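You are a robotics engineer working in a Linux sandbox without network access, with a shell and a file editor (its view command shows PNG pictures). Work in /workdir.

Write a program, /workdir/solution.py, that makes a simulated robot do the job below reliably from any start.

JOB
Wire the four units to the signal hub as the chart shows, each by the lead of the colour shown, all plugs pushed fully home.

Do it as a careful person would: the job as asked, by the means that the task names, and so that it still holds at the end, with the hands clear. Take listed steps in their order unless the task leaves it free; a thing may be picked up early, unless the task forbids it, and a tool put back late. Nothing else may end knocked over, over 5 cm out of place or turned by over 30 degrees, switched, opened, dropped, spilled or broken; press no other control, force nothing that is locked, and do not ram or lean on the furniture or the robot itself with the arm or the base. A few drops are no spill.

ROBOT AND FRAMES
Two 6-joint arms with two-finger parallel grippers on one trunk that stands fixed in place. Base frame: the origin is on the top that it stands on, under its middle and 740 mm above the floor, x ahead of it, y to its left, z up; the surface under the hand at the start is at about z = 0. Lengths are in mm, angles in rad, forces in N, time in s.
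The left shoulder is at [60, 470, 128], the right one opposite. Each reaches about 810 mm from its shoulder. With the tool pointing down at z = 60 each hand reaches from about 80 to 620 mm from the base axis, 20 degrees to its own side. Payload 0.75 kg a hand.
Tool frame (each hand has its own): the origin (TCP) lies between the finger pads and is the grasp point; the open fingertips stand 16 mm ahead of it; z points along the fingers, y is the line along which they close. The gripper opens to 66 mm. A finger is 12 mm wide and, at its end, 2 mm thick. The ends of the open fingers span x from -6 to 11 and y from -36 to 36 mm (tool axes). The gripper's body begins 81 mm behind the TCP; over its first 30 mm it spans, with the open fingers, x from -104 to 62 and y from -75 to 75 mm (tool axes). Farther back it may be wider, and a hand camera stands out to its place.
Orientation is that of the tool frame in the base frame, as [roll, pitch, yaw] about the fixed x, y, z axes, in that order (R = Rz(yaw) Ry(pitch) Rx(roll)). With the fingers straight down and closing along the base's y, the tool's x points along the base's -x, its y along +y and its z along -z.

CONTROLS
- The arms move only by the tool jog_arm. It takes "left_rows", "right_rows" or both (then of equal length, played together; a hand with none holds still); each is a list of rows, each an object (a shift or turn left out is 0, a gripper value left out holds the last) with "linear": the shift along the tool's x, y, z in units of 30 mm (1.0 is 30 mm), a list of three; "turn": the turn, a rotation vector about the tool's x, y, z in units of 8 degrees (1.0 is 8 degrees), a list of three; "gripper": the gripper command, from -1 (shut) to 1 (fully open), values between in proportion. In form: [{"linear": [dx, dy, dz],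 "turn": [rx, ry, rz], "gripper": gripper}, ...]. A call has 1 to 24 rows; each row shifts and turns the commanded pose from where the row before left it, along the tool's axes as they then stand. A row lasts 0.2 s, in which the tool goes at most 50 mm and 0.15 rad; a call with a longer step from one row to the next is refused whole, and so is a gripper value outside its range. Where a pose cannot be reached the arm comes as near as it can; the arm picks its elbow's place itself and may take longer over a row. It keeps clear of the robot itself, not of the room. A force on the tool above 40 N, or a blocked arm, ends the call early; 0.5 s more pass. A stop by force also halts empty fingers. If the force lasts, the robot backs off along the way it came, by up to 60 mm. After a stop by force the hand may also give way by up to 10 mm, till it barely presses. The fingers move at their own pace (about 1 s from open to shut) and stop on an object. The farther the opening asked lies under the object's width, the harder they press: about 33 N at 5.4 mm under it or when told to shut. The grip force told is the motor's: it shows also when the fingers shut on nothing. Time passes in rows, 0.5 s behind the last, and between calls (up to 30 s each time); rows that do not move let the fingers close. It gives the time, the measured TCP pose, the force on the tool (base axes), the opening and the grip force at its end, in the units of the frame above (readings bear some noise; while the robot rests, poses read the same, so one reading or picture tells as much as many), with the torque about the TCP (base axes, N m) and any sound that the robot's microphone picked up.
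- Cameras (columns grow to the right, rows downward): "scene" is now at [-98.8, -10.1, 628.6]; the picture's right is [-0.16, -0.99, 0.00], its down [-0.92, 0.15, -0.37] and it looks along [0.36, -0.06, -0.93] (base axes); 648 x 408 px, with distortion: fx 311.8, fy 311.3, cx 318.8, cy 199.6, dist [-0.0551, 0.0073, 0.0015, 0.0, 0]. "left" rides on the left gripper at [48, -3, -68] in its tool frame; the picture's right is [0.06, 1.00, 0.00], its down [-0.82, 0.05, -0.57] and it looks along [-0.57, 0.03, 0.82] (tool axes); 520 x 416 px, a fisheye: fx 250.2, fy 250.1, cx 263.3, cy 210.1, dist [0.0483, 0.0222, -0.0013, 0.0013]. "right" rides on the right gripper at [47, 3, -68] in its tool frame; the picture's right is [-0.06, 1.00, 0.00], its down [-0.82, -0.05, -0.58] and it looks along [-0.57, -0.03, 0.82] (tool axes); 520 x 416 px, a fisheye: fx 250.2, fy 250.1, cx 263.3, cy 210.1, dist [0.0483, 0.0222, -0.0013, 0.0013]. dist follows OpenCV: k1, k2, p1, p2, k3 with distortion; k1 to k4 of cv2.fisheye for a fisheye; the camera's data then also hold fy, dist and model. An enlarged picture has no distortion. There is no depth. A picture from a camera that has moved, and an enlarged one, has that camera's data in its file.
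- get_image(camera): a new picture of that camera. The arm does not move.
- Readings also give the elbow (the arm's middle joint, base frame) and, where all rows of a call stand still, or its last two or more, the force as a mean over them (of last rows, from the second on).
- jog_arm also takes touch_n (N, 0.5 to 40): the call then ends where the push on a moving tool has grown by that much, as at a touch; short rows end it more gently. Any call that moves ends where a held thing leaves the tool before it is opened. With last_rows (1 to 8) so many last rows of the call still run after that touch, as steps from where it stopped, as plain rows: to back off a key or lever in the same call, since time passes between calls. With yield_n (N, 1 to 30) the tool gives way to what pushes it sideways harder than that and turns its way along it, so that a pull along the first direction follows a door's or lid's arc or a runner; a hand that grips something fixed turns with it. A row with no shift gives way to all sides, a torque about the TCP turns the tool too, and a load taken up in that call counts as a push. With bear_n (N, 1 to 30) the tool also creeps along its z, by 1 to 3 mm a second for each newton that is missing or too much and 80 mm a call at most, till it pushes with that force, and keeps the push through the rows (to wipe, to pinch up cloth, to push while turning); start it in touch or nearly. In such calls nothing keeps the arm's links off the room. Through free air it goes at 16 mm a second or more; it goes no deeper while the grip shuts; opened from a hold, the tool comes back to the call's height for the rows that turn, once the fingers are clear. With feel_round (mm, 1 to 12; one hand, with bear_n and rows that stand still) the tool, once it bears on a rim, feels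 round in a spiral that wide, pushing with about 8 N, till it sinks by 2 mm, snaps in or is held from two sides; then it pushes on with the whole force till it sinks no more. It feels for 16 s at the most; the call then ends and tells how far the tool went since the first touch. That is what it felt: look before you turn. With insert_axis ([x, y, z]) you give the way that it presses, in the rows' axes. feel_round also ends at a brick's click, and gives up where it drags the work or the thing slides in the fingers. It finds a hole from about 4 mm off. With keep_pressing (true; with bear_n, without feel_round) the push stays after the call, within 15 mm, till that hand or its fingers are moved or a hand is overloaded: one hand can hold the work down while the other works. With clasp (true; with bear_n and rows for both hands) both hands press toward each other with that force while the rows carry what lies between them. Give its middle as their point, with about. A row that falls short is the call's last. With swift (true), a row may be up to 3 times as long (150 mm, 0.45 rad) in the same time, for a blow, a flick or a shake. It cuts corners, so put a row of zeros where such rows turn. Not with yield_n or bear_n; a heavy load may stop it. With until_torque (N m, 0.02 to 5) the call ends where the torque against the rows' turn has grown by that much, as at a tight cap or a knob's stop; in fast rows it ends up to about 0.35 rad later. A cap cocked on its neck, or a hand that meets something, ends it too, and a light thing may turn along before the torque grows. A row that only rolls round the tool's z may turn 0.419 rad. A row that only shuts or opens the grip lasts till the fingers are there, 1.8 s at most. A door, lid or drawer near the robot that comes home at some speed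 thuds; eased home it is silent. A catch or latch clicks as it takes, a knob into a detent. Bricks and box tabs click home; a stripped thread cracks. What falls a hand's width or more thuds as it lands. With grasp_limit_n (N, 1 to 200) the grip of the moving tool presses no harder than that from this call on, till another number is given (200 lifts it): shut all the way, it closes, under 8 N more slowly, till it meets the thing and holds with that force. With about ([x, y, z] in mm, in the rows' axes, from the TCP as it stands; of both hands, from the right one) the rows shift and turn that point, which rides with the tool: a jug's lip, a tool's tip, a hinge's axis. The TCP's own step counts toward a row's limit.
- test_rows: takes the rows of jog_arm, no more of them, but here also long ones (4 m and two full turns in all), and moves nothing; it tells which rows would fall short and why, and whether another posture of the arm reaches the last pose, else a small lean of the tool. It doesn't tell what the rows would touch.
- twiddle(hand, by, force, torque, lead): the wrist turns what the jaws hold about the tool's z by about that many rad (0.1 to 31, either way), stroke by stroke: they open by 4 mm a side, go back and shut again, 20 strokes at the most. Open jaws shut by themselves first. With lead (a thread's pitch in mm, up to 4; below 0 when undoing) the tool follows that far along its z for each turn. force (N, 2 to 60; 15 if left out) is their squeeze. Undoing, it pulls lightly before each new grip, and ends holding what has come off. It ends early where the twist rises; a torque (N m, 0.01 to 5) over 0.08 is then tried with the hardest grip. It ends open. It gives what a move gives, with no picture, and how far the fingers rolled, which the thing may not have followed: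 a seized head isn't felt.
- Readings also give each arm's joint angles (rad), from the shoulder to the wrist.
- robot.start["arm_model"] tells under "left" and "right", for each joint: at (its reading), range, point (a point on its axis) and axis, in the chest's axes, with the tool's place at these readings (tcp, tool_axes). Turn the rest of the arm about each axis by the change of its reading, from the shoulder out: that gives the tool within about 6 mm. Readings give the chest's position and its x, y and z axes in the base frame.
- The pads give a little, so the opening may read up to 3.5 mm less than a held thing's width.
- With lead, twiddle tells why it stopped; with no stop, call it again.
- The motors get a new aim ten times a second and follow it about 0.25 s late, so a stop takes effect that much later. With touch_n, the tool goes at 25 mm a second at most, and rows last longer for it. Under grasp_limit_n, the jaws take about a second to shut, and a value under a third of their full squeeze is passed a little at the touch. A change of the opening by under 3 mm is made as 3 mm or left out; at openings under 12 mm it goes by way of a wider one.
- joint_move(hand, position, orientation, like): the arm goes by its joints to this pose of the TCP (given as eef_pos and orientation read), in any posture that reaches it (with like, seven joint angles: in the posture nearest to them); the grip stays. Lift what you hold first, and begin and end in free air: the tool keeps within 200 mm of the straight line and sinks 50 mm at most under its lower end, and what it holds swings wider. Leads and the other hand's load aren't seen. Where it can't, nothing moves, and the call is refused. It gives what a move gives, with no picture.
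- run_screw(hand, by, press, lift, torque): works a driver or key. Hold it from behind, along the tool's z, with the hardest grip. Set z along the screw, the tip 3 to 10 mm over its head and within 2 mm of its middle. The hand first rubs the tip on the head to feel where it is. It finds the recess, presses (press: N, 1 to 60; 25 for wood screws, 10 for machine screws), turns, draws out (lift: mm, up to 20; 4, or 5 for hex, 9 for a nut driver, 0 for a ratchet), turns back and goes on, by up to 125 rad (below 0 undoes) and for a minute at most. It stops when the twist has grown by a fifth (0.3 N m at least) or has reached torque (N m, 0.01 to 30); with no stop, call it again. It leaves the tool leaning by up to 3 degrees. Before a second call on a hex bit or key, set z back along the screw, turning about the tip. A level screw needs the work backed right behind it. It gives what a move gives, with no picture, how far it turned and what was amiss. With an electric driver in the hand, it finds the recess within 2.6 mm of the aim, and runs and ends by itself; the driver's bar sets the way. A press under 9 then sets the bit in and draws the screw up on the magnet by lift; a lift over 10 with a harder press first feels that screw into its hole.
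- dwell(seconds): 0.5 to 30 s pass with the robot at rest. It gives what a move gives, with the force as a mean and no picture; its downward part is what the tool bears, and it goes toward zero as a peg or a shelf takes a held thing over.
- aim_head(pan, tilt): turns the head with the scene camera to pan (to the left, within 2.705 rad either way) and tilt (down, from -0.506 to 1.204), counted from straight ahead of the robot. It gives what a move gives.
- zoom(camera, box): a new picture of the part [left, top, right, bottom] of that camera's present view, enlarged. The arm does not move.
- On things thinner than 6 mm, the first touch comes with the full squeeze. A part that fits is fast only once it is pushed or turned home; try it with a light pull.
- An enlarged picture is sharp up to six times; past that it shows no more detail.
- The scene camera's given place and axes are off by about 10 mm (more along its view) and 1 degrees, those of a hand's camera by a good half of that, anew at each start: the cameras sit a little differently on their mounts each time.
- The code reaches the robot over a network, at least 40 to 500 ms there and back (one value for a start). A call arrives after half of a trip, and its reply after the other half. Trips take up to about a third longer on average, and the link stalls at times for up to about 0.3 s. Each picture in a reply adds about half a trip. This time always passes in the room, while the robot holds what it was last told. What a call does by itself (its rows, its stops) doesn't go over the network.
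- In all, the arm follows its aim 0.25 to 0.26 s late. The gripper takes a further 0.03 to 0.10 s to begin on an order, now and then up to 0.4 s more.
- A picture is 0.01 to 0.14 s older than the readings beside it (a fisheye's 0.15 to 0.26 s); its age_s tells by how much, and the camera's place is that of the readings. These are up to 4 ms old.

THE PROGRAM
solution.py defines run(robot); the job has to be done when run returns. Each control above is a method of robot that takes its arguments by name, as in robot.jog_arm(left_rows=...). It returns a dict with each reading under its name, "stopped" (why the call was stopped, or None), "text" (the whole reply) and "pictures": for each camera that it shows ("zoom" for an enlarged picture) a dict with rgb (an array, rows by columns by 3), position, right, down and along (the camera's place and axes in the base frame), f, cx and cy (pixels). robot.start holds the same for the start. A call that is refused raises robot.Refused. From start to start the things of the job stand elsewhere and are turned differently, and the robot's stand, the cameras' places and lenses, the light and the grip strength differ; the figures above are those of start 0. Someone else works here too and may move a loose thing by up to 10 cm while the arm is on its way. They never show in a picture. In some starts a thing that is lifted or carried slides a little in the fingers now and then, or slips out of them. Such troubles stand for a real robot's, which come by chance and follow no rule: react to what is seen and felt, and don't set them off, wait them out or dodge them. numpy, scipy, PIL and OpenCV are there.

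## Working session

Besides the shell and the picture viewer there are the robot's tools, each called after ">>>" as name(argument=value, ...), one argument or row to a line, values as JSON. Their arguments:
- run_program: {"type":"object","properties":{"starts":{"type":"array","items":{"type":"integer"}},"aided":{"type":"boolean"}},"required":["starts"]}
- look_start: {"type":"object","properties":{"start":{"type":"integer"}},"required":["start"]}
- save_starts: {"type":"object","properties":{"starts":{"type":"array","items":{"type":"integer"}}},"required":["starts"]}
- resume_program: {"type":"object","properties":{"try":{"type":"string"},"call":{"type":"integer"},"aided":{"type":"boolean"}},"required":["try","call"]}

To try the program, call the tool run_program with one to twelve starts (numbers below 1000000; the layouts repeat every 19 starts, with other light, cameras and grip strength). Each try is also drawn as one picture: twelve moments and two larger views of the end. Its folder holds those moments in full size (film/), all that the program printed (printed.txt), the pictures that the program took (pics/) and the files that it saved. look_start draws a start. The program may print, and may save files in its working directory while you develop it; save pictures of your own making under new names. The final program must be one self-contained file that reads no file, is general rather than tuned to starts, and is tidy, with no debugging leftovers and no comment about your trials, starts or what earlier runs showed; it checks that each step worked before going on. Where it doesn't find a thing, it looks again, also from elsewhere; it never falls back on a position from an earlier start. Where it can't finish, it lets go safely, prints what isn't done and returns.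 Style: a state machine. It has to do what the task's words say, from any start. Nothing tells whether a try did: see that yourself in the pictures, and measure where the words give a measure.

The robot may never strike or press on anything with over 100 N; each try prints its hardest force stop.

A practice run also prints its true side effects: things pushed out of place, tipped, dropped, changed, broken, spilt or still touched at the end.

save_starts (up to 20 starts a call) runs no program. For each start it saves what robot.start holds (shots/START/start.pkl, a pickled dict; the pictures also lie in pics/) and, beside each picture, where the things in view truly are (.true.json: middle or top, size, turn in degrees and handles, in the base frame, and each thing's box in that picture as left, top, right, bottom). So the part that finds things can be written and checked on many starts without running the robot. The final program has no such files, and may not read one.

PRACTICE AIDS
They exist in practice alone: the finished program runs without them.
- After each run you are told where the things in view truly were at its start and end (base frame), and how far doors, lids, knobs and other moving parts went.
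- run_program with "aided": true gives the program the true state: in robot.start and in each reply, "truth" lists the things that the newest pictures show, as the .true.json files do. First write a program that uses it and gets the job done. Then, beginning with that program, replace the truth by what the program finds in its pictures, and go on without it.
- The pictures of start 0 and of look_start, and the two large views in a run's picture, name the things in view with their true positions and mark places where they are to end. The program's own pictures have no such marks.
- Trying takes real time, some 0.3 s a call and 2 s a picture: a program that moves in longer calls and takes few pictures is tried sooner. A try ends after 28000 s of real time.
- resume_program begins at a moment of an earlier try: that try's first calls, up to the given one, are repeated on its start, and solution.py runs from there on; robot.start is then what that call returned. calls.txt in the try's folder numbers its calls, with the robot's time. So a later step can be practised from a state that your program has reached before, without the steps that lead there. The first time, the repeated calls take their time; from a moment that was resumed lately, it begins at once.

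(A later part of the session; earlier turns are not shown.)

>>> run_program(
  starts=[22,24,29,30,31,33,35,36,37],
)

```text
start 22: the program ran to its end; ended at 851 s after 782 calls; force stops 0; side effects: none; picture: runs/027_start22/film.png
truly, at the start (base frame, mm): yellow jack lead middle [230.0, -168.0, 5.0]; yellow jack plug middle [156.0, -25.0, 7.0], turned -161.0 degrees; yellow jack plug middle [195.0, -13.0, 7.0], turned -164.0 degrees; red jack lead middle [151.0, 246.0, 3.0]; red jack plug middle [183.0, 88.0, 8.0], turned -164.0 degrees; red jack plug middle [224.0, 103.0, 8.0], turned 24.0 degrees; blue jack lead middle [227.0, -180.0, 4.0]; blue jack plug middle [287.0, -32.0, 8.0], turned 168.0 degrees; blue jack plug middle [323.0, -53.0, 8.0], turned -24.0 degrees; green jack lead middle [342.0, 234.0, 3.0]; green jack plug middle [287.0, 86.0, 8.0], turned 157.0 degrees; green jack plug middle [329.0, 71.0, 8.0], turned -18.0 degrees; wiring chart middle [615.0, 51.0, 133.0], turned -90.0 degrees
truly, at the end (base frame, mm): yellow jack lead middle [263.0, 197.0, 17.0]; yellow jack plug middle [398.0, 355.0, 34.0], turned -90.0 degrees; yellow jack plug middle [398.0, 43.0, 34.0], turned -94.0 degrees; red jack lead middle [276.0, 88.0, 18.0]; red jack plug middle [398.0, 225.0, 34.0], turned -91.0 degrees; red jack plug middle [398.0, -49.0, 34.0], turned -90.0 degrees; blue jack lead middle [266.0, -56.0, 15.0]; blue jack plug middle [398.0, 89.0, 34.0], turned 90.0 degrees; blue jack plug middle [398.0, -185.0, 34.0], turned -86.0 degrees; green jack lead middle [267.0, -141.0, 15.0]; green jack plug middle [398.0, -315.0, 34.0], turned 91.0 degrees; green jack plug middle [398.0, -3.0, 34.0], turned 91.0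 degrees; output hub middle [300.0, 625.0, 25.0], turned -90.0 degrees; large bearing middle [215.0, 670.0, 5.0], turned 180.0 degrees; lobed disc middle [300.0, 726.0, 9.0], turned -73.0 degrees; three-armed cover middle [421.0, 680.0, 9.0], turned -90.0 degrees
All plugs are home.

start 24: the program ran to its end; ended at 1453 s after 1412 calls; force stops 8, the hardest at 61 N; side effects: none; picture: runs/027_start24/film.png
truly, at the start (base frame, mm): yellow jack lead middle [66.0, -170.0, 3.0]; yellow jack plug middle [96.0, -12.0, 8.0], turned -8.0 degrees; yellow jack plug middle [138.0, -26.0, 8.0], turned -14.0 degrees; red jack lead middle [34.0, 245.0, 3.0]; red jack plug middle [91.0, 94.0, 8.0], turned -155.0 degrees; red jack plug middle [130.0, 115.0, 8.0], turned 33.0 degrees; blue jack lead middle [195.0, -185.0, 3.0]; blue jack plug middle [205.0, -25.0, 8.0], turned 163.0 degrees; blue jack plug middle [248.0, -34.0, 8.0], turned 146.0 degrees; green jack lead middle [309.0, 346.0, 3.0]; green jack plug middle [273.0, 192.0, 8.0], turned 164.0 degrees; green jack plug middle [317.0, 184.0, 8.0], turned -10.0 degrees; wiring chart middle [558.0, -85.0, 133.0], turned -93.0 degrees
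truly, at the end (base frame, mm): yellow jack lead middle [259.0, 200.0, 14.0]; yellow jack plug middle [348.0, 43.0, 34.0], turned 88.0 degrees; yellow jack plug middle [348.0, 355.0, 34.0], turned -89.0 degrees; red jack lead middle [211.0, 79.0, 15.0]; red jack plug middle [348.0, -49.0, 34.0], turned -91.0 degrees; red jack plug middle [348.0, 225.0, 34.0], turned 92.0 degrees; blue jack lead middle [222.0, -52.0, 16.0]; blue jack plug middle [348.0, -185.0, 34.0], turned -88.0 degrees; blue jack plug middle [348.0, 89.0, 34.0], turned 95.0 degrees; green jack lead middle [242.0, -107.0, 19.0]; green jack plug middle [347.0, -315.0, 34.0], turned -91.0 degrees; green jack plug middle [347.0, -3.0, 34.0], turned 92.0 degrees; output hub middle [250.0, 625.0, 25.0], turned -90.0 degrees; large bearing middle [165.0, 670.0, 5.0], turned 180.0 degrees; three-armed cover middle [371.0, 680.0, 9.0], turned -90.0 degrees; lobed disc middle [250.0, 726.0, 9.0], turned -73.0 degrees
Setback: the hands' views of the sockets do not agree.
Setback: the green plug does not show where it was seen.
Setback: the left arm was held up on its way.
Setback: the fingers are 2.9 mm apart and do not hold what they should.
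Setback: a cable rides on the pin.
Setback: the left arm was held up on its way.
Setback: the left arm was held up on its way.
Setback: the left arm was held up on its way.
Setback: the left arm was held up on its way.
Setback: the left arm was held up on its way.
Setback: the left arm was held up on its way.
Setback: the left arm was held up on its way.
Setback: the red plug does not show where it was seen.
Setback: the red plug does not show where it was seen.
Setback: the left arm was held up on its way.
Setback: the red plug does not show where it was seen.
All plugs are home.

start 29: the program ran to its end; ended at 1021 s after 855 calls; force stops 0; side effects: none; picture: runs/027_start29/film.png
truly, at the start (base frame, mm): yellow jack lead middle [165.0, -160.0, 3.0]; yellow jack plug middle [165.0, 1.0, 8.0], turned 2.0 degrees; yellow jack plug middle [209.0, -5.0, 8.0], turned -3.0 degrees; red jack lead middle [267.0, 286.0, 5.0]; red jack plug middle [172.0, 157.0, 8.0], turned -28.0 degrees; red jack plug middle [209.0, 134.0, 8.0], turned -166.0 degrees; blue jack lead middle [316.0, -168.0, 3.0]; blue jack plug middle [262.0, -17.0, 8.0], turned -174.0 degrees; blue jack plug middle [305.0, -8.0, 8.0], turned 169.0 degrees; green jack lead middle [255.0, 245.0, 4.0]; green jack plug middle [312.0, 94.0, 8.0], turned -154.0 degrees; green jack plug middle [350.0, 117.0, 8.0], turned 27.0 degrees; wiring chart middle [616.0, 26.0, 133.0], turned -90.0 degrees
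truly, at the end (base frame, mm): yellow jack lead middle [263.0, 199.0, 16.0]; yellow jack plug middle [397.0, 355.0, 34.0], turned -90.0 degrees; yellow jack plug middle [398.0, 43.0, 34.0], turned 88.0 degrees; red jack lead middle [276.0, 88.0, 18.0]; red jack plug middle [398.0, 225.0, 34.0], turned 94.0 degrees; red jack plug middle [398.0, -49.0, 34.0], turned 85.0 degrees; blue jack lead middle [257.0, -50.0, 13.0]; blue jack plug middle [398.0, 89.0, 34.0], turned -80.0 degrees; blue jack plug middle [398.0, -185.0, 34.0], turned -9.0 degrees; green jack lead middle [270.0, -152.0, 19.0]; green jack plug middle [398.0, -3.0, 34.0], turned 90.0 degrees; green jack plug middle [398.0, -315.0, 34.0], turned 99.0 degrees; output hub middle [300.0, 625.0, 25.0], turned -90.0 degrees; large bearing middle [215.0, 670.0, 5.0], turned 180.0 degrees; lobed disc middle [300.0, 726.0, 9.0], turned -73.0 degrees; three-armed cover middle [421.0, 680.0, 9.0], turned -90.0 degrees
Setback: the green plug points the other way.
Setback: the green plug points the other way.
Setback: the fingers are 0.0 mm apart and do not hold what they should.
Setback: the green plug points the other way.
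Setback: the fingers are 1.4 mm apart and do not hold what they should.
Setback: the red plug does not show where it was seen.
All plugs are home.

start 30: the program ran to its end; ended at 805 s after 648 calls; force stops 0; side effects: none; picture: runs/027_start30/film.png
truly, at the start (base frame, mm): yellow jack lead middle [155.0, -248.0, 3.0]; yellow jack plug middle [60.0, -118.0, 8.0], turned 39.0 degrees; yellow jack plug middle [99.0, -98.0, 8.0], turned 33.0 degrees; red jack lead middle [153.0, 203.0, 3.0]; red jack plug middle [79.0, 58.0, 8.0], turned 146.0 degrees; red jack plug middle [122.0, 46.0, 8.0], turned 156.0 degrees; blue jack lead middle [236.0, -165.0, 3.0]; blue jack plug middle [188.0, -12.0, 8.0], turned -176.0 degrees; blue jack plug middle [231.0, -5.0, 8.0], turned 167.0 degrees; green jack lead middle [230.0, 340.0, 3.0]; green jack plug middle [229.0, 178.0, 8.0], turned 8.0 degrees; green jack plug middle [279.0, 187.0, 8.0], turned 113.0 degrees; wiring chart middle [515.0, -20.0, 133.0], turned -91.0 degrees
truly, at the end (base frame, mm): yellow jack lead middle [189.0, 178.0, 19.0]; yellow jack plug middle [298.0, 43.0, 34.0], turned -91.0 degrees; yellow jack plug middle [298.0, 355.0, 34.0], turned -91.0 degrees; red jack lead middle [157.0, 89.0, 13.0]; red jack plug middle [298.0, -49.0, 34.0], turned -92.0 degrees; red jack plug middle [298.0, 225.0, 34.0], turned 92.0 degrees; blue jack lead middle [179.0, -47.0, 16.0]; blue jack plug middle [298.0, -185.0, 34.0], turned 86.0 degrees; blue jack plug middle [298.0, 89.0, 34.0], turned 89.0 degrees; green jack lead middle [166.0, -160.0, 13.0]; green jack plug middle [298.0, -315.0, 34.0], turned 91.0 degrees; green jack plug middle [298.0, -3.0, 34.0],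 turned 90.0 degrees; output hub middle [200.0, 625.0, 25.0], turned -90.0 degrees; three-armed cover middle [321.0, 680.0, 9.0], turned -90.0 degrees; large bearing middle [115.0, 670.0, 5.0], turned 180.0 degrees; lobed disc middle [200.0, 726.0, 9.0], turned -73.0 degrees
All plugs are home.

start 31: the program ran to its end; ended at 2064 s after 1964 calls; force stops 1, the hardest at 40 N; side effects: tr red lead a is still touched; tr green lead is still touched; picture: runs/027_start31/film.png
truly, at the start (base frame, mm): yellow jack lead middle [205.0, -271.0, 3.0]; yellow jack plug middle [142.0, -123.0, 8.0], turned 26.0 degrees; yellow jack plug middle [185.0, -112.0, 8.0], turned 21.0 degrees; red jack lead middle [153.0, 233.0, 3.0]; red jack plug middle [103.0, 80.0, 8.0], turned 166.0 degrees; red jack plug middle [147.0, 72.0, 8.0], turned -6.0 degrees; blue jack lead middle [296.0, -347.0, 3.0]; blue jack plug middle [263.0, -194.0, 8.0], turned -170.0 degrees; blue jack plug middle [306.0, -185.0, 8.0], turned -179.0 degrees; green jack lead middle [312.0, 246.0, 3.0]; green jack plug middle [249.0, 103.0, 8.0], turned 151.0 degrees; green jack plug middle [290.0, 85.0, 8.0], turned -22.0 degrees; wiring chart middle [561.0, -58.0, 133.0], turned -90.0 degrees
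truly, at the end (base frame, mm): yellow jack lead middle [297.0, 101.0, 22.0]; yellow jack plug middle [348.0, -7.0, 34.0], turned -91.0 degrees; yellow jack plug middle [348.0, 305.0, 34.0], turned -89.0 degrees; red jack lead middle [167.0, 59.0, 14.0]; red jack plug middle [257.0, -98.0, 34.0], turned -92.0 degrees; red jack plug middle [348.0, 175.0, 34.0], turned 93.0 degrees; blue jack lead middle [263.0, -85.0, 24.0]; blue jack plug middle [348.0, -235.0, 34.0], turned 85.0 degrees; blue jack plug middle [348.0, 39.0, 34.0], turned 88.0 degrees; green jack lead middle [267.0, -165.0, 30.0]; green jack plug middle [347.0, -365.0, 34.0], turned -92.0 degrees; green jack plug middle [347.0, -53.0, 34.0], turned 96.0 degrees; output hub middle [250.0, 575.0, 25.0], turned -90.0 degrees; wiring chart middle [561.0, -58.0, 133.0], turned -90.0 degrees; large bearing middle [165.0, 620.0, 5.0], turned 180.0 degrees; three-armed cover middle [371.0, 630.0, 9.0], turned -90.0 degrees
Setback: the fingers are 22.6 mm apart and do not hold what they should.
Setback: the right arm was held up on its way.
Setback: the pin does not find the socket.
Setback: a cable rides on the pin.
Setback: the pin does not find the socket.
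t.jog_arm(**{f"{self.hand}_rows": rows[first:first + 24]}))
              ~~~~~~~~~~~~~~~~~~^^^^^^^^^^^^^^^^^^^^^^^^^^^^^^^^^^^^^^^^^^^^^^^^^
  File "solution.py", line 1768, in g
    if _calls[0] > 2200 or time.time() - _t0 > 1500: raise _Enough('call budget used up')
                                                     ^^^^^^^^^^^^^^^^^^^^^^^^^^^^^^^^^^^^
<run_path>._Enough: call budget used up

start 33: the program ran to its end; ended at 2487 s after 1928 calls; force stops 1, the hardest at 40 N; side effects: none; picture: runs/027_start33/film.png
truly, at the start (base frame, mm): yellow jack lead middle [85.0, -206.0, 3.0]; yellow jack plug middle [82.0, -45.0, 8.0], turned 4.0 degrees; yellow jack plug middle [126.0, -50.0, 8.0], turned -2.0 degrees; red jack lead middle [86.0, 225.0, 3.0]; red jack plug middle [133.0, 71.0, 8.0], turned -159.0 degrees; red jack plug middle [173.0, 90.0, 8.0], turned 29.0 degrees; blue jack lead middle [190.0, -207.0, 3.0]; blue jack plug middle [169.0, -48.0, 8.0], turned 174.0 degrees; blue jack plug middle [213.0, -48.0, 8.0], turned 157.0 degrees; green jack lead middle [319.0, 179.0, 3.0]; green jack plug middle [255.0, 43.0, 8.0], turned 138.0 degrees; green jack plug middle [292.0, 19.0, 8.0], turned -31.0 degrees; wiring chart middle [558.0, -43.0, 133.0], turned -89.0 degrees
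truly, at the end (base frame, mm): yellow jack lead middle [-29.0, -214.0, 3.0]; yellow jack plug middle [115.0, -160.0, 8.0], turned -64.0 degrees; yellow jack plug middle [130.0, -174.0, 8.0], turned -55.0 degrees; red jack lead middle [206.0, 38.0, 14.0]; red jack plug middle [348.0, -99.0, 34.0], turned 91.0 degrees; red jack plug middle [348.0, 175.0, 34.0], turned 93.0 degrees; blue jack lead middle [187.0, -231.0, 7.0]; blue jack plug middle [309.0, -247.0, 8.0], turned -61.0 degrees; blue jack plug middle [227.0, -251.0, 8.0], turned 79.0 degrees; green jack lead middle [301.0, -219.0, 18.0]; green jack plug middle [348.0, -365.0, 34.0], turned -90.0 degrees; green jack plug middle [348.0, -53.0, 34.0], turned 91.0 degrees; output hub middle [250.0, 575.0, 25.0], turned -90.0 degrees; large bearing middle [165.0, 620.0, 5.0], turned 180.0 degrees; three-armed cover middle [371.0, 630.0, 9.0], turned -90.0 degrees; lobed disc middle [250.0, 676.0, 9.0], turned -73.0 degrees
Setback: a cable rides on the pin.
Setback: a cable rides on the pin.
Setback: a cable rides on the pin.
Setback: a cable rides on the pin.
Setback: a cable rides on the pin.
Setback: a cable rides on the pin.
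Setback: a cable rides on the pin.
Setback: a cable rides on the pin.
Setback: a cable rides on the pin.
Setback: a cable rides on the pin.
Setback: a cable rides on the pin.
Setback: a cable rides on the pin.
Setback: a cable rides on the pin.
Setback: a cable rides on the pin.
Setback: a cable rides on the pin.
Setback: a cable rides on the pin.
Setback: a cable rides on the pin.
Setback: a cable rides on the pin.
Setback: a cable rides on the pin.
Setback: a cable rides on the pin.
Setback: a cable rides on the pin.
Setback: a cable rides on the pin.
Setback: the fingers are 26.5 mm apart and do not hold what they should.
Setback: a cable rides on the pin.
Setback: a cable rides on the pin.
Setback: a cable rides on the pin.
Setback: a cable rides on the pin.
Setback: a cable rides on the pin.
Setback: a cable rides on the pin.
Setback: a cable rides on the pin.
Not done: the yellow lead's hub end, the blue lead's hub end, the yellow lead's unit end, the blue lead's unit end.

start 35: the program ran to its end; ended at 748 s after 512 calls; force stops 0; side effects: none; picture: runs/027_start35/film.png
truly, at the start (base frame, mm): yellow jack lead middle [137.0, -176.0, 3.0]; yellow jack plug middle [107.0, -14.0, 8.0], turned 30.0 degrees; yellow jack plug middle [151.0, -19.0, 8.0], turned 10.0 degrees; red jack lead middle [224.0, 314.0, 3.0]; red jack plug middle [128.0, 185.0, 8.0], turned 147.0 degrees; red jack plug middle [166.0, 164.0, 8.0], turned -25.0 degrees; blue jack lead middle [212.0, -278.0, 3.0]; blue jack plug middle [224.0, -121.0, 8.0], turned 164.0 degrees; blue jack plug middle [266.0, -123.0, 8.0], turned -5.0 degrees; green jack lead middle [303.0, 201.0, 3.0]; green jack plug middle [256.0, 47.0, 8.0], turned 159.0 degrees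; green jack plug middle [300.0, 40.0, 8.0], turned -6.0 degrees; wiring chart middle [560.0, 0.0, 133.0], turned -89.0 degrees
truly, at the end (base frame, mm): yellow jack lead middle [136.0, -172.0, 3.0]; yellow jack plug middle [108.0, -9.0, 8.0], turned 16.0 degrees; yellow jack plug middle [153.0, -17.0, 8.0], turned -177.0 degrees; red jack lead middle [205.0, 88.0, 19.0]; red jack plug middle [348.0, -49.0, 34.0], turned -97.0 degrees; red jack plug middle [347.0, 225.0, 34.0], turned -111.0 degrees; blue jack lead middle [214.0, -34.0, 18.0]; blue jack plug middle [348.0, 89.0, 34.0], turned 90.0 degrees; blue jack plug middle [348.0, -185.0, 34.0], turned -65.0 degrees; green jack lead middle [260.0, -139.0, 20.0]; green jack plug middle [348.0, -315.0, 34.0], turned 90.0 degrees; green jack plug middle [348.0, -3.0, 34.0], turned -89.0 degrees; wiring chart middle [560.0, 0.0, 133.0], turned -89.0 degrees
Setback: the left arm cannot reach [155. -21.  38.].
Setback: the left arm cannot reach [152. -38. 117.].
Setback: the left arm cannot reach [152. -38. 117.].
Setback: the left arm cannot reach [152. -38. 117.].
Setback: the left arm cannot reach [152. -38. 116.].
Setback: the left arm cannot reach [152. -38. 116.].
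Setback: the left arm cannot reach [152. -38. 116.].
Setback: the left arm cannot reach [152. -38. 116.].
Setback: the left arm cannot reach [152. -38. 116.].
Setback: the left arm cannot reach [152. -38. 115.].
Setback: the left arm cannot reach [152. -38. 115.].
Setback: the left arm cannot reach [152. -38. 115.].
Setback: the left arm cannot reach [152. -39. 115.].
Setback: the left arm cannot reach [152. -39. 115.].
Setback: the left arm cannot reach [152. -39. 115.].
Setback: the left arm cannot reach [152. -39. 115.].
Setback: the left arm cannot reach [152. -39. 115.].
Setback: the left arm cannot reach [152. -39. 115.].
Setback: the left arm cannot reach [152. -38. 114.].
Setback: the left arm cannot reach [152. -38. 114.].
Setback: the left arm cannot reach [152. -38. 114.].
Setback: the left arm cannot reach [152. -38. 114.].
Setback: the left arm cannot reach [152. -38. 114.].
Setback: the left arm cannot reach [152. -38. 114.].
Setback: the left arm cannot reach [152. -38. 114.].
Setback: the left arm cannot reach [152. -38. 114.].
Setback: the left arm cannot reach [152. -38. 114.].
Setback: the left arm cannot reach [152. -38. 114.].
Setback: the left arm cannot reach [152. -38. 114.].
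Setback: the left arm cannot reach [152. -38. 114.].
Not done: the yellow lead's hub end, the yellow lead's unit end.

start 36: the program ran to its end; ended at 1197 s after 919 calls; force stops 0; side effects: none; picture: runs/027_start36/film.png
truly, at the start (base frame, mm): yellow jack lead middle [140.0, -234.0, 3.0]; yellow jack plug middle [171.0, -76.0, 8.0], turned -8.0 degrees; yellow jack plug middle [212.0, -91.0, 8.0], turned -14.0 degrees; red jack lead middle [173.0, 229.0, 4.0]; red jack plug middle [131.0, 67.0, 8.0], turned 172.0 degrees; red jack plug middle [166.0, 78.0, 8.0], turned -16.0 degrees; blue jack lead middle [318.0, -299.0, 3.0]; blue jack plug middle [291.0, -140.0, 8.0], turned 176.0 degrees; blue jack plug middle [335.0, -139.0, 8.0], turned 159.0 degrees; green jack lead middle [194.0, 245.0, 6.0]; green jack plug middle [225.0, 86.0, 7.0], turned 13.0 degrees; green jack plug middle [266.0, 102.0, 7.0], turned 20.0 degrees; wiring chart middle [609.0, 31.0, 133.0], turned -90.0 degrees
truly, at the end (base frame, mm): yellow jack lead middle [304.0, 204.0, 12.0]; yellow jack plug middle [398.0, 43.0, 34.0], turned -90.0 degrees; yellow jack plug middle [398.0, 355.0, 34.0], turned -88.0 degrees; red jack lead middle [321.0, 56.0, 23.0]; red jack plug middle [398.0, 225.0, 34.0], turned 90.0 degrees; red jack plug middle [398.0, -49.0, 34.0], turned 90.0 degrees; blue jack lead middle [283.0, -51.0, 13.0]; blue jack plug middle [398.0, -185.0, 34.0], turned -86.0 degrees; blue jack plug middle [398.0, 89.0, 34.0], turned -87.0 degrees; green jack lead middle [306.0, -115.0, 23.0]; green jack plug middle [398.0, -3.0, 34.0], turned -87.0 degrees; green jack plug middle [398.0, -315.0, 34.0], turned 90.0 degrees; output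 hub middle [300.0, 625.0, 25.0], turned -90.0 degrees; large bearing middle [215.0, 670.0, 5.0], turned 180.0 degrees; lobed disc middle [300.0, 726.0, 9.0], turned -73.0 degrees; three-armed cover middle [421.0, 680.0, 9.0], turned -90.0 degrees
Setback: the pin does not find the socket.
All plugs are home.

start 37: the program ran to its end; ended at 711 s after 659 calls; force stops 0; side effects: none; picture: runs/027_start37/film.png
truly, at the start (base frame, mm): yellow jack lead middle [258.0, -169.0, 3.0]; yellow jack plug middle [143.0, -56.0, 8.0], turned 48.0 degrees; yellow jack plug middle [178.0, -30.0, 8.0], turned 43.0 degrees; red jack lead middle [272.0, 243.0, 4.0]; red jack plug middle [176.0, 114.0, 7.0], turned -29.0 degrees; red jack plug middle [213.0, 92.0, 7.0], turned -28.0 degrees; blue jack lead middle [357.0, -192.0, 3.0]; blue jack plug middle [274.0, -65.0, 8.0], turned -143.0 degrees; blue jack plug middle [308.0, -37.0, 8.0], turned -176.0 degrees; green jack lead middle [321.0, 281.0, 4.0]; green jack plug middle [274.0, 125.0, 8.0], turned -9.0 degrees; green jack plug middle [314.0, 123.0, 8.0], turned -5.0 degrees; wiring chart middle [618.0, 35.0, 133.0], turned -89.0 degrees
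truly, at the end (base frame, mm): yellow jack lead middle [355.0, 222.0, 14.0]; yellow jack plug middle [398.0, 43.0, 34.0], turned 95.0 degrees; yellow jack plug middle [398.0, 355.0, 34.0], turned -90.0 degrees; red jack lead middle [343.0, 79.0, 24.0]; red jack plug middle [398.0, -49.0, 34.0], turned -90.0 degrees; red jack plug middle [398.0, 225.0, 34.0], turned -90.0 degrees; blue jack lead middle [282.0, -50.0, 12.0]; blue jack plug middle [398.0, -185.0, 34.0], turned -87.0 degrees; blue jack plug middle [398.0, 89.0, 34.0], turned 88.0 degrees; green jack lead middle [342.0, -115.0, 20.0]; green jack plug middle [398.0, -3.0, 34.0], turned 88.0 degrees; green jack plug middle [398.0, -315.0, 34.0], turned 90.0 degrees; output hub middle [300.0, 625.0, 25.0], turned -90.0 degrees; large bearing middle [215.0, 670.0, 5.0], turned 180.0 degrees; lobed disc middle [300.0, 726.0, 9.0], turned -73.0 degrees; three-armed cover middle [421.0, 680.0, 9.0], turned -90.0 degrees
All plugs are home.
```

```bash
cd /workdir && wc -l src/*.py && python3 summ.py 027 | head -80
```

```text
   34 src/a_head.py
  141 src/b_geom.py
  191 src/c_rig.py
  321 src/d_plug.py
  252 src/e_arm.py
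  130 src/f_cal.py
  226 src/g_plan.py
  134 src/h_job.py
  313 src/i_steps.py
 1742 total
start22 All plugs are home. 
    | Rblu>6 e2 snap 20 | Lblu>0(22,-13,-15,0) e0 snap 20 | Lgre>N | Rgre>7 e6 snap 17 | Lgre>2 e2 snap 17 | Lred>5 e4 snap 17 | Lred>N | Rred>3 e1 snap 17 | Lyel>4(12,0,0,0) e8 snap 23 | Lyel>1 e1 snap 17
start24 All plugs are home. 
    <<91:hands' views of the sockets do>> | Lgre>N(22,0,15,0) | Rgre>7 <<216:green plug does not show where>> | Rgre>7(22,0,0,-7) e8 snap 20 | Lgre>2 e0 snap 17 | Rblu>6 e0 snap 17 | Lblu>0(22,-13,-30,0) <436:40N> <<436:left arm was held up on its wa>> <<438:fingers are 2.9 mm apart and d>> | Lblu>0(22,0,0,-12) <<470:ble rides on the pin>> <472:40N> <<472:left arm was held up on its wa>> <476:40N> <<476:left arm was held up on its wa>> <478:40N> <<478:left arm was held up on its wa>> <480:40N> <<480:left arm was held up on its wa>> <482:40N> <<482:left arm was held up on its wa>> | Lblu>N(24,0,0,-55) <500:40N> <<500:left arm was held up on its wa>> <505:40N> <<505:left arm was held up on its wa>> | Lblu>0 e8 snap 23 | Lred>5 retry retry e10 snap 26 | Lred>3 <<1021:red plug does not show where i>> | Lred>3(22,0,0,-7) <<1030:red plug does not show where i>> | Lred>N(24,0,0,-55) <<1047:left arm
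start29 All plugs are home. 
    | Rblu>6 e4 snap 20 | Rblu>N | Lblu>0 e0 snap 17 | Lgre>N | Rgre>7 e6 snap 22 | Lgre>2(22,0,0,-12) <<376:green plug points the other wa>> | Lgre>2(22,0,-30,5) <<385:green plug points the other wa>> | Lgre>N(24,0,0,-55) <<400:fingers are 0.0 mm apart and d>> | Lgre>2(22,0,-30,-12) <<411:green plug points the other wa>> | Rgre>N(24,0,0,-55) <<429:fingers are 1.4 mm apart and d>> | Rgre>2(22,0,-15,-7) e0 snap 17 | Lred>5 <<503:red plug does not show where i>> | Lred>5 e4 snap 17 | Lred>N | Rred>3 e2 snap 17 | Ryel>N(24,0,0,-55) | Lyel>4 e8 snap 17 | Lyel>1 e0 snap 17
start30 All plugs are home. 
    | Rblu>6 e0 snap 20 | Lblu>0(12,-13,0,0) e0 snap 14 | Lgre>N | Rgre>7 e8 snap 14 | Lgre>N(24,0,0,-55) | Lgre>2 e1 snap 14 | Lred>5 e0 snap 14 | Lred>3 e1 snap 20 | Ryel>N | Lyel>4 e4 snap 17 | Lyel>1 e0 snap 17
start31 <run_path>._Enough: call budget used up 
    | Rblu>6(22,0,-15,0) e0 snap 17 | Rblu>0(12,-13,-15,0) e4 snap 23 | Lgre>N | Rgre>7 e6 snap 17 | Lgre>2(22,0,-15,-12) e0 26 | PRESS snap 14 | Ryel>N(22,0,-30,0) <<421:fingers are 22.6 mm apart and >> | Ryel>N <440:40N> <<440:right arm was held up on its w>> | Ryel>N(24,0,0,-55) | Lyel>4 e6 snap 23 | Ryel>1(22,0,0,-12) retry retry retry <<908:pin does not find the socket>> 10 | Lyel>1 e8 snap 23 | Lred>5 e8 snap 26 | Lred>N | Rred>3 <<1244:ble rides on the pin>> 10 | Rred>3 retry retry retry <<1705:pin does not find the socket>> 10 | Lred>N(24,0,0,-55) | Rred>3 retry retry
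start33 Not done: the yellow lead's hub end, the blue lead's hub end, the yellow lead's unit end, the blue l 
    | Rgre>7(12,-13,-30,0) e4 snap 20 | Rgre>2 e1 snap 20 | Rblu>6 <<259:ble rides on the pin>> | Rblu>6 <<300:ble rides on the pin>> | Rblu>N(24,0,0,-55) | Rblu>6 <<361:ble rides on the pin>> | Rblu>6 <<403:ble rides on the pin>> | Lred>5 e0 snap 17 | Rred>3(12,13,0,0) e0 snap 17 | Rblu>6 <<572:ble rides on the pin>> | Rblu>6 <<617:ble rides on the pin>> | Rblu>N(24,0,0,-55) | Rblu>6 <<675:ble rides on the pin>> | Rblu>6(22,0,0,-7) <<716:ble rides on the pin>> | Rblu>N(24,0,0,-55) | Rblu>6 <<774:ble rides on the pin>> | Rblu>6(22,0,0,-12) <<823:ble rides on the pin>> | Rblu>N(24,0,0,-55) | Rblu>6(22,0,0,-7) <<887:ble rides on the pin>> | Rblu>6 <<930:ble rides on the pin>> | Lblu>N(24,0,0,-55) | Rblu>6 <<997:ble rides on the pin>> | Rblu>6(22,0,0,-7) <<1043:ble rides on the pin>> | Lblu>N(24,0,0,-55) | Rblu>6(22,0,0,-7) <<1107:ble rides on the pin>> | Rblu>6(22,0,0,-12) <<1159:ble rides on 
start35 Not done: the yellow lead's hub end, the yellow lead's unit end. 
    | Rblu>6 e4 snap 20 | Rblu>N | Lblu>0 e0 snap 17 | Lgre>N(12,0,0,0) | Rgre>7(22,0,0,-12) e0 snap 17 | Rgre>2 e2 snap 17 | Lred>5 e0 snap 14 | Lred>3 e0 snap 20 | Lyel>4(12,0,0,0) <<480:left arm cannot reach [155. -2>> <<481:left arm cannot reach [152. -3>> <<482:left arm cannot reach [152. -3>> <<483:left arm cannot reach [152. -3>> <<484:left arm cannot reach [152. -3>> <<485:left arm cannot reach [152. -3>> <<486:left arm cannot reach [152. -3>> <<487:left arm cannot reach [152. -3>> <<488:left arm cannot reach [152. -3>> <<489:left arm cannot reach [152. -3>> <<490:left arm cannot reach [152. -3>> <<491:left arm cannot reach [152. -3>> <<492:left arm cannot reach [152. -3>> <<493:left arm cannot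 reach [152. -3>> <<494:left arm cannot reach [152. -3>> <<495:left arm cannot reach [152. -3>> <<496:left arm cannot reach [152. -3>> <<497:left arm cannot reach [152. -3>> <<498:left arm cann
start36 All plugs are home. 
    | Rblu>6 e1 snap 14 | Rblu>N(22,-13,-15,0) | Lblu>0(22,0,-15,0) e0 snap 14 | Lgre>N | Rgre>7 e8 snap 23 | Lgre>2 e0 snap 17 | Ryel>N | Lyel>4 e6 snap 20 | Lyel>1 e6 snap 20 | Lred>N(24,0,0,-55) | Lred>5 e4 snap 20 | Rred>3(32,0,0,0) retry retry retry <<817:pin does not find the socket>> 10 | Rred>3 e2 snap 17
start37 All plugs are home. 
    | Rblu>6 e0 snap 14 | Rblu>N | Lblu>0 e0 snap 17 | Lgre>N | Rgre>7 e4 snap 17 | Lgre>2(22,0,0,5) e1 snap 17 | Lred>5 e0 snap 14 | Rred>3(22,-13,-15,0) e0 snap 17 | Lyel>4(12,0,0,0) e6 snap 21 | Lyel>1 e0 snap 14
```

```bash
cd /workdir && cat src/a_head.py src/b_geom.py src/c_rig.py
```

```text
"""Wire four units to the signal hub as the chart shows.

Lengths are in mm and angles in rad unless a name says otherwise; places are in the base frame.
"""
import contextlib
import copy
import itertools
from collections import Counter
from dataclasses import dataclass

import cv2
import numpy as np
from scipy.optimize import least_squares, linear_sum_assignment
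from scipy.spatial.transform import Rotation

# A plug: pin, coloured handle, black boot. Its place is the middle of the handle.
HANDLE_RADIUS = 7.5
HANDLE_LENGTH = 32.0
PIN_RADIUS = 3.2
PIN_LENGTH = 30.0
BOOT_RADIUS = 4.3
BOOT_LENGTH = 12.0
CABLE_RADIUS = 2.3
TIP_AHEAD = HANDLE_LENGTH / 2 + PIN_LENGTH
HUES = {"red": 4.0, "yellow": 48.0, "green": 124.0, "blue": 214.0}

# The boxes of the rig, each with its sockets in the face that looks at the robot.
SOCKET_HEIGHT = 34.0
SOCKET_RADIUS = 3.75
HUB_PITCH = 46.0

UP = np.array([0.0, 0.0, 1.0])
SIDE = {"left": 1.0, "right": -1.0}


# ---------------------------------------------------------------- geometry

def unit(v):
    return np.asarray(v, float) / np.linalg.norm(v)


def turn(axis, angle):
    """Rotation matrix about a unit axis."""
    x, y, z = axis
    k = np.array([[0.0, -z, y], [z, 0.0, -x], [-y, x, 0.0]])
    return np.eye(3) + np.sin(angle) * k + (1.0 - np.cos(angle)) * k @ k


def rotvec(matrix):
    return Rotation.from_matrix(matrix).as_rotvec()


def from_rotvec(vector):
    return Rotation.from_rotvec(vector).as_matrix()


def direction(yaw, pitch=0.0):
    return np.array([np.cos(yaw) * np.cos(pitch), np.sin(yaw) * np.cos(pitch), np.sin(pitch)])


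def yaw_of(v):
    return float(np.arctan2(v[1], v[0]))


def wrap(angle):
    return (angle + np.pi) % (2 * np.pi) - np.pi


def frame(first, second):
    """Axes (columns) whose x lies along the first vector and whose y lies towards the second."""
    third = unit(np.cross(first, second))
    return np.c_[unit(first), np.cross(third, unit(first)), third]


class Pose:
    """A place with axes."""

    def __init__(self, p=(0.0, 0.0, 0.0), R=np.eye(3)):
        self.p, self.R = np.array(p, float), R

    def point(self, local):
        return self.p + np.asarray(local) @ self.R.T

    def local(self, point):
        return (point - self.p) @ self.R

    def shifted(self, shift):
        return Pose(self.p + shift, self.R)

    def times(self, other):
        return Pose(self.point(other.p), self.R @ other.R)

    def inverse(self):
        return Pose(-self.p @ self.R, self.R.T)


def nudge(six):
    """The small move given by a shift and a rotation vector."""
    return Pose(six[:3], from_rotvec(six[3:]))


def hand_pose(place, yaw=0.0, tilt=0.0, roll=0.0):
    """Fingers down, with the camera behind them as seen along the yaw; tilt swings the fingers forward."""
    return Pose(place, Rotation.from_euler("ZXY", [yaw, roll, np.pi - tilt]).as_matrix())


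class View(Pose):
    """A picture with its lens and its place."""

    def __init__(self, picture):
        axes = np.c_[picture["right"], picture["down"], picture["along"]]
        super().__init__(picture["position"], Rotation.from_matrix(axes).as_matrix())
        self.rgb = picture["rgb"]
        self.size = np.array(self.rgb.shape[1::-1])
        self.focal = np.array([picture["f"], picture.get("fy", picture["f"])])
        self.centre = np.array([picture["cx"], picture["cy"]])
        self.fisheye = picture.get("model") == "fisheye"
        self.dist = np.array(picture.get("dist", np.zeros(5)), float)

    def placed(self, pose):
        """The same picture, taken as seen from another place."""
        view = copy.copy(self)
        view.p, view.R = pose.p, pose.R
        return view

    def project(self, points):
        local = self.local(np.reshape(points, (-1, 3)))
        k = self.dist
        if self.fisheye:
            r = np.hypot(local[:, 0], local[:, 1]) + 1e-9
            t = np.arctan2(r, local[:, 2])
            flat = local[:, :2] * (t * np.polyval([*k[::-1], 1.0], t * t) / r)[:, None]
        else:
            flat = local[:, :2] / np.maximum(local[:, 2:], 1e-3)
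            if k.any():
                x, y = flat.T
                r2 = x * x + y * y
                radial = 1 + r2 * (k[0] + r2 * (k[1] + r2 * k[4]))
                flat = np.c_[x * radial + 2 * k[2] * x * y + k[3] * (r2 + 2 * x * x),
                             y * radial + 2 * k[3] * x * y + k[2] * (r2 + 2 * y * y)]
        return flat * self.focal + self.centre

    def rays(self, pixels):
        pixels = np.asarray(pixels, float).reshape(-1, 1, 2)
        lens = np.array([[self.focal[0], 0, self.centre[0]], [0, self.focal[1], self.centre[1]], [0, 0, 1]])
        undistort = cv2.fisheye.undistortPoints if self.fisheye else cv2.undistortPoints
        rays = np.c_[undistort(pixels, lens, self.dist).reshape(-1, 2), np.ones(len(pixels))]
        return rays / np.linalg.norm(rays, axis=1)[:, None] @ self.R.T

    def on_plane(self, pixels, point, normal=UP):
        rays = self.rays(pixels)
        return self.p + rays * ((np.asarray(point) - self.p) @ normal / (rays @ normal))[:, None]

    def scale(self, point):
        """Pixels to the millimetre at a point."""
        return self.focal[0] / max(self.local(point)[2], 1.0)

    def shows(self, pixels, margin=0.0):
        return np.all((pixels >= margin) & (pixels <= self.size - 1 - margin), axis=-1)

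    def box(self, points):
        """The part of the picture that holds the points, for an enlargement."""
        pixels = self.project(points)
        low = np.clip(np.floor(pixels.min(0)), 0, self.size - 24)
        high = np.clip(np.ceil(pixels.max(0)), low + 24, self.size)
        return [int(v) for v in (*low, *high)]

    def flatten(self, origin, right, down, shape):
        """The picture of a plane: pixel (row, column) shows origin + column * right + row * down."""
        rows, columns = np.mgrid[:shape[0], :shape[1]]
        points = origin + columns[..., None] * right + rows[..., None] * down
        pixels = self.project(points).reshape(*shape, 2).astype(np.float32)
        image = cv2.remap(self.rgb, pixels, None, cv2.INTER_LINEAR, borderMode=cv2.BORDER_REPLICATE)
        return image, self.shows(pixels)


# ---------------------------------------------------------------- seeing the rig and the chart

def disc(radius):
    size = 2 * max(int(round(radius)), 1) + 1
    return cv2.getStructuringElement(cv2.MORPH_ELLIPSE, (size, size))


def smooth(rgb, sigma=0.8):
    return cv2.GaussianBlur(rgb.astype(np.float32), (0, 0), sigma)


def darkness(rgb, reach):
    """How much darker than its surroundings each pixel is (0 to 1), for marks up to `reach` pixels wide."""
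    value = smooth(rgb, 0.7).max(2)
    size = int(reach) | 1
    ground = cv2.morphologyEx(cv2.GaussianBlur(value, (0, 0), 1.0), cv2.MORPH_CLOSE, np.ones((size, size)))
    return np.clip(1.0 - value / np.maximum(ground, 1.0), 0.0, 1.0)


def colour_mask(rgb, colour):
    hsv = cv2.cvtColor(smooth(rgb), cv2.COLOR_RGB2HSV)
    off = np.abs((hsv[..., 0] - HUES[colour] + 180) % 360 - 180)
    return (off < (22 if colour in ("red", "yellow") else 38)) & (hsv[..., 1] > 0.5) & (hsv[..., 1] * hsv[..., 2] > 16)


def balanced(rgb):
    """The picture without its colour cast: its pale parts are made one standard grey."""
    colours = smooth(rgb)
    few = colours[::4, ::4].reshape(-1, 3)
    pale = few[(np.ptp(few, axis=1) < 0.4 * few.max(1)) & (few.min(1) > 0.5 * np.percentile(few.min(1), 95))]
    white = np.median(pale, axis=0) if len(pale) else np.ones(3, np.float32)
    return colours * (130.0 / white)


def tint(colours, colour):
    """How much of one lead's colour each pixel has."""
    red, green, blue = np.moveaxis(colours, -1, 0)
    if colour == "yellow":
        return np.minimum(np.minimum(red, green) - blue, 3 * np.minimum(1.2 * red - green, green - 0.5 * red))
    own, others = {"red": (red, (1.5 * green - 0.5 * blue, blue)), "green": (green, (red, blue)),
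                   "blue": (blue, (red, 0.5 * (red + green)))}[colour]
    return own - np.maximum(*others)


def vividness(colours, wanted=tuple(HUES)):
    """How purely each pixel has one of some leads' colours (0 to 1)."""
    return np.max([tint(colours, colour) for colour in wanted], axis=0) / (colours.max(-1) + 30.0)


def dark_spots(rgb, smallest, largest):
    """Solid dark ovals on a pale ground, as (pixel, long diameter, short diameter)."""
    dark = darkness(rgb, 1.6 * largest + 3)
    colours = smooth(rgb)
    count, labels, stats, _ = cv2.connectedComponentsWithStats((dark > 0.42).astype(np.uint8))
    spots = []
    for i in range(1, count):
        x, y, w, h, area = stats[i]
        if area < 6 or max(w, h) > 1.3 * largest or min(x, y) < 3:
            continue
        if x + w > rgb.shape[1] - 3 or y + h > rgb.shape[0] - 3:
            continue
        window = np.s_[y - 3:y + h + 3, x - 3:x + w + 3]
        blob = (labels[window] == i).astype(np.uint8)
        moments = cv2.moments(blob, True)
        spread = np.array([[moments["mu20"], moments["mu11"]], [moments["mu11"], moments["mu02"]]]) / area
        short, long = 4 * np.sqrt(np.linalg.eigvalsh(spread) + 1 / 12)
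        fill = area / (np.pi * short * long / 4)
        rim = colours[window][(cv2.dilate(blob, disc(3)) > 0) & (cv2.dilate(blob, disc(1)) == 0)]
        tint = np.percentile(np.ptp(rim, axis=1) / (rim.max(1) + 1), 90)
        if smallest <= long <= largest and short > 0.3 * long and fill > 0.93 and tint < 0.42:
            near = cv2.dilate(blob, disc(1)) * np.clip(dark[window] - 0.15, 0, None)
            weighted = cv2.moments(near.astype(np.float32))
            pixel = np.array([weighted["m10"], weighted["m01"]]) / weighted["m00"] + [x - 3, y - 3]
            spots.append((pixel, long, short))
    return spots


def socket_candidates(view):
    """Places of the socket-like spots in a picture taken from above."""
    level = [0.0, 0.0, SOCKET_HEIGHT]
    size = 2 * SOCKET_RADIUS * view.scale(view.on_plane(view.size / 2, level)[0])
    found = []
    for pixel, long, _ in dark_spots(view.rgb, 0.6 * size, 1.7 * size):
        place = view.on_plane(pixel, level)[0]
        if 0.75 < long / view.scale(place) / (2 * SOCKET_RADIUS) < 1.4:
            found.append(place)
    return found


def pick_sockets(candidates):
    """The hub's four sockets and the four units' in line with them, each from left to right, or None."""
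    spots = []
    for place in candidates:
        if all(np.linalg.norm(place - other) > 4 for other in spots):
            spots.append(place)
    spots = np.array(sorted(spots, key=lambda s: -s[1])).reshape(-1, 3)
    for first, last in itertools.combinations(spots, 2):
        if abs(np.linalg.norm(last - first) / (3 * HUB_PITCH) - 1) > 0.08:
            continue
        gaps = np.linalg.norm(spots[None] - np.linspace(first, last, 4)[:, None], axis=2)
        if gaps.min(1).max() > 2.5:
            continue
        along = unit(last - first)
        offset = spots - (first + last) / 2
        aside = np.abs(offset @ np.cross(along, UP))
        in_line = (np.abs(offset @ along) > 2.5 * HUB_PITCH) & (aside < 25)
        if in_line.sum() >= 4:
            nearest = np.argsort(np.where(in_line, aside, np.inf))[:4]
            return spots[gaps.argmin(1)], spots[np.sort(nearest)]
    return None


def lettering(dark):
    """The ink of one line of print, cut to its bounds and brought to a standard size."""
    columns = np.flatnonzero((dark > 0.4).any(0))
    rows = np.flatnonzero((dark > 0.4).any(1))
    if len(columns) < 4 or len(rows) < 4:
        return None
    cut = dark[rows[0]:rows[-1] + 1, columns[0]:columns[-1] + 1]
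    ink = cv2.GaussianBlur(cv2.resize(cut, (96, 24), interpolation=cv2.INTER_AREA), (0, 0), 1.0)
    return unit((ink - ink.mean()).ravel())


def socket_label(view, place, inward, half_width):
    """The print over a socket."""
    right = np.cross(inward, UP)
    step = 0.25
    shape = (int(21 / step), int(2 * half_width / step))
    image, _ = view.flatten(place - right * half_width + UP * 27, right * step, -UP * step, shape)
    dark = darkness(image, 6 / step)
    count, labels, stats, _ = cv2.connectedComponentsWithStats((dark > 0.4).astype(np.uint8))
    letters = [i for i in range(1, count) if stats[i, 3] * step > 4 and stats[i, 0] > 0 and stats[i, 1] > 0
               and stats[i, 0] + stats[i, 2] < shape[1]]
    return lettering(dark * cv2.dilate(np.isin(labels, letters).astype(np.uint8), disc(2)))


def chart_lines(rgb, allowed=None):
    """For each colour the two ends (left, right) of the chart's line, in pixels, or None."""
    lines = {}
    for colour in HUES:
        mask = colour_mask(rgb, colour)
        if allowed is not None:
            mask &= allowed
        count, labels, stats, _ = cv2.connectedComponentsWithStats(mask.astype(np.uint8))
        bars = [i for i in range(1, count) if stats[i, 2] > max(3 * stats[i, 3], 25)]
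        if not bars:
            return None
        rows, columns = np.nonzero(labels == max(bars, key=lambda i: stats[i, 2]))
        ends = np.array([columns.min(), columns.max()], float)
        lines[colour] = np.c_[ends, np.polyval(np.polyfit(columns, rows, 1), ends)]
    return lines


def chart_words(rgb):
    """For each colour the unit's name left of its line and the socket's letter right of it, or None."""
    lines = chart_lines(rgb)
    if lines is None:
        return None
    order = sorted(lines, key=lambda colour: lines[colour][:, 1].sum())
    length, pitch, room = 300, 110, 260
    square = [[x, pitch * (row + 1)] for row in range(len(order)) for x in (room, room + length)]
    warp, _ = cv2.findHomography(np.vstack([lines[colour] for colour in order]), np.array(square, float))
    if warp is None:
        return None
    sheet = cv2.warpPerspective(rgb, warp, (length + 2 * room, pitch * 5), borderMode=cv2.BORDER_REPLICATE)
    dark = darkness(sheet, 25)
    _, labels, stats, middles = cv2.connectedComponentsWithStats((dark > 0.4).astype(np.uint8))
    glyph = (stats[:, 3] > 0.2 * pitch) & (stats[:, 3] < 0.6 * pitch) & (stats[:, 4] > 0.25 * stats[:, 2] * stats[:, 3])
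    words = {}
    for row, colour in enumerate(order):
        level = glyph & (np.abs(middles[:, 1] - pitch * (row + 0.85)) < 0.3 * pitch)
        name = np.flatnonzero(level & (middles[:, 0] < room - 10) & (middles[:, 0] > 0.12 * room))
        port = np.flatnonzero(level & (middles[:, 0] > room + length + 10) & (middles[:, 0] < length + 1.88 * room))
        if len(name) == 0 or len(port) < 2:
            return None
        letter = [port[np.argmax(middles[port, 0])]]
        words[colour] = [lettering(dark * cv2.dilate(np.isin(labels, part).astype(np.uint8), disc(2)))
                         for part in (name, letter)]
    return words


def match_print(wanted, offered):
    """For each wanted print the index of the offered one that reads the same, or None if that is in doubt."""
    if any(ink is None for ink in (*wanted, *offered)):
        return None
    likeness = np.array(wanted) @ np.array(offered).T
    rows, columns = linear_sum_assignment(-likeness)
    sure = likeness[rows, columns].min() > 0.45 and np.array_equal(likeness.argmax(1), columns)
    return list(columns) if sure else None
```

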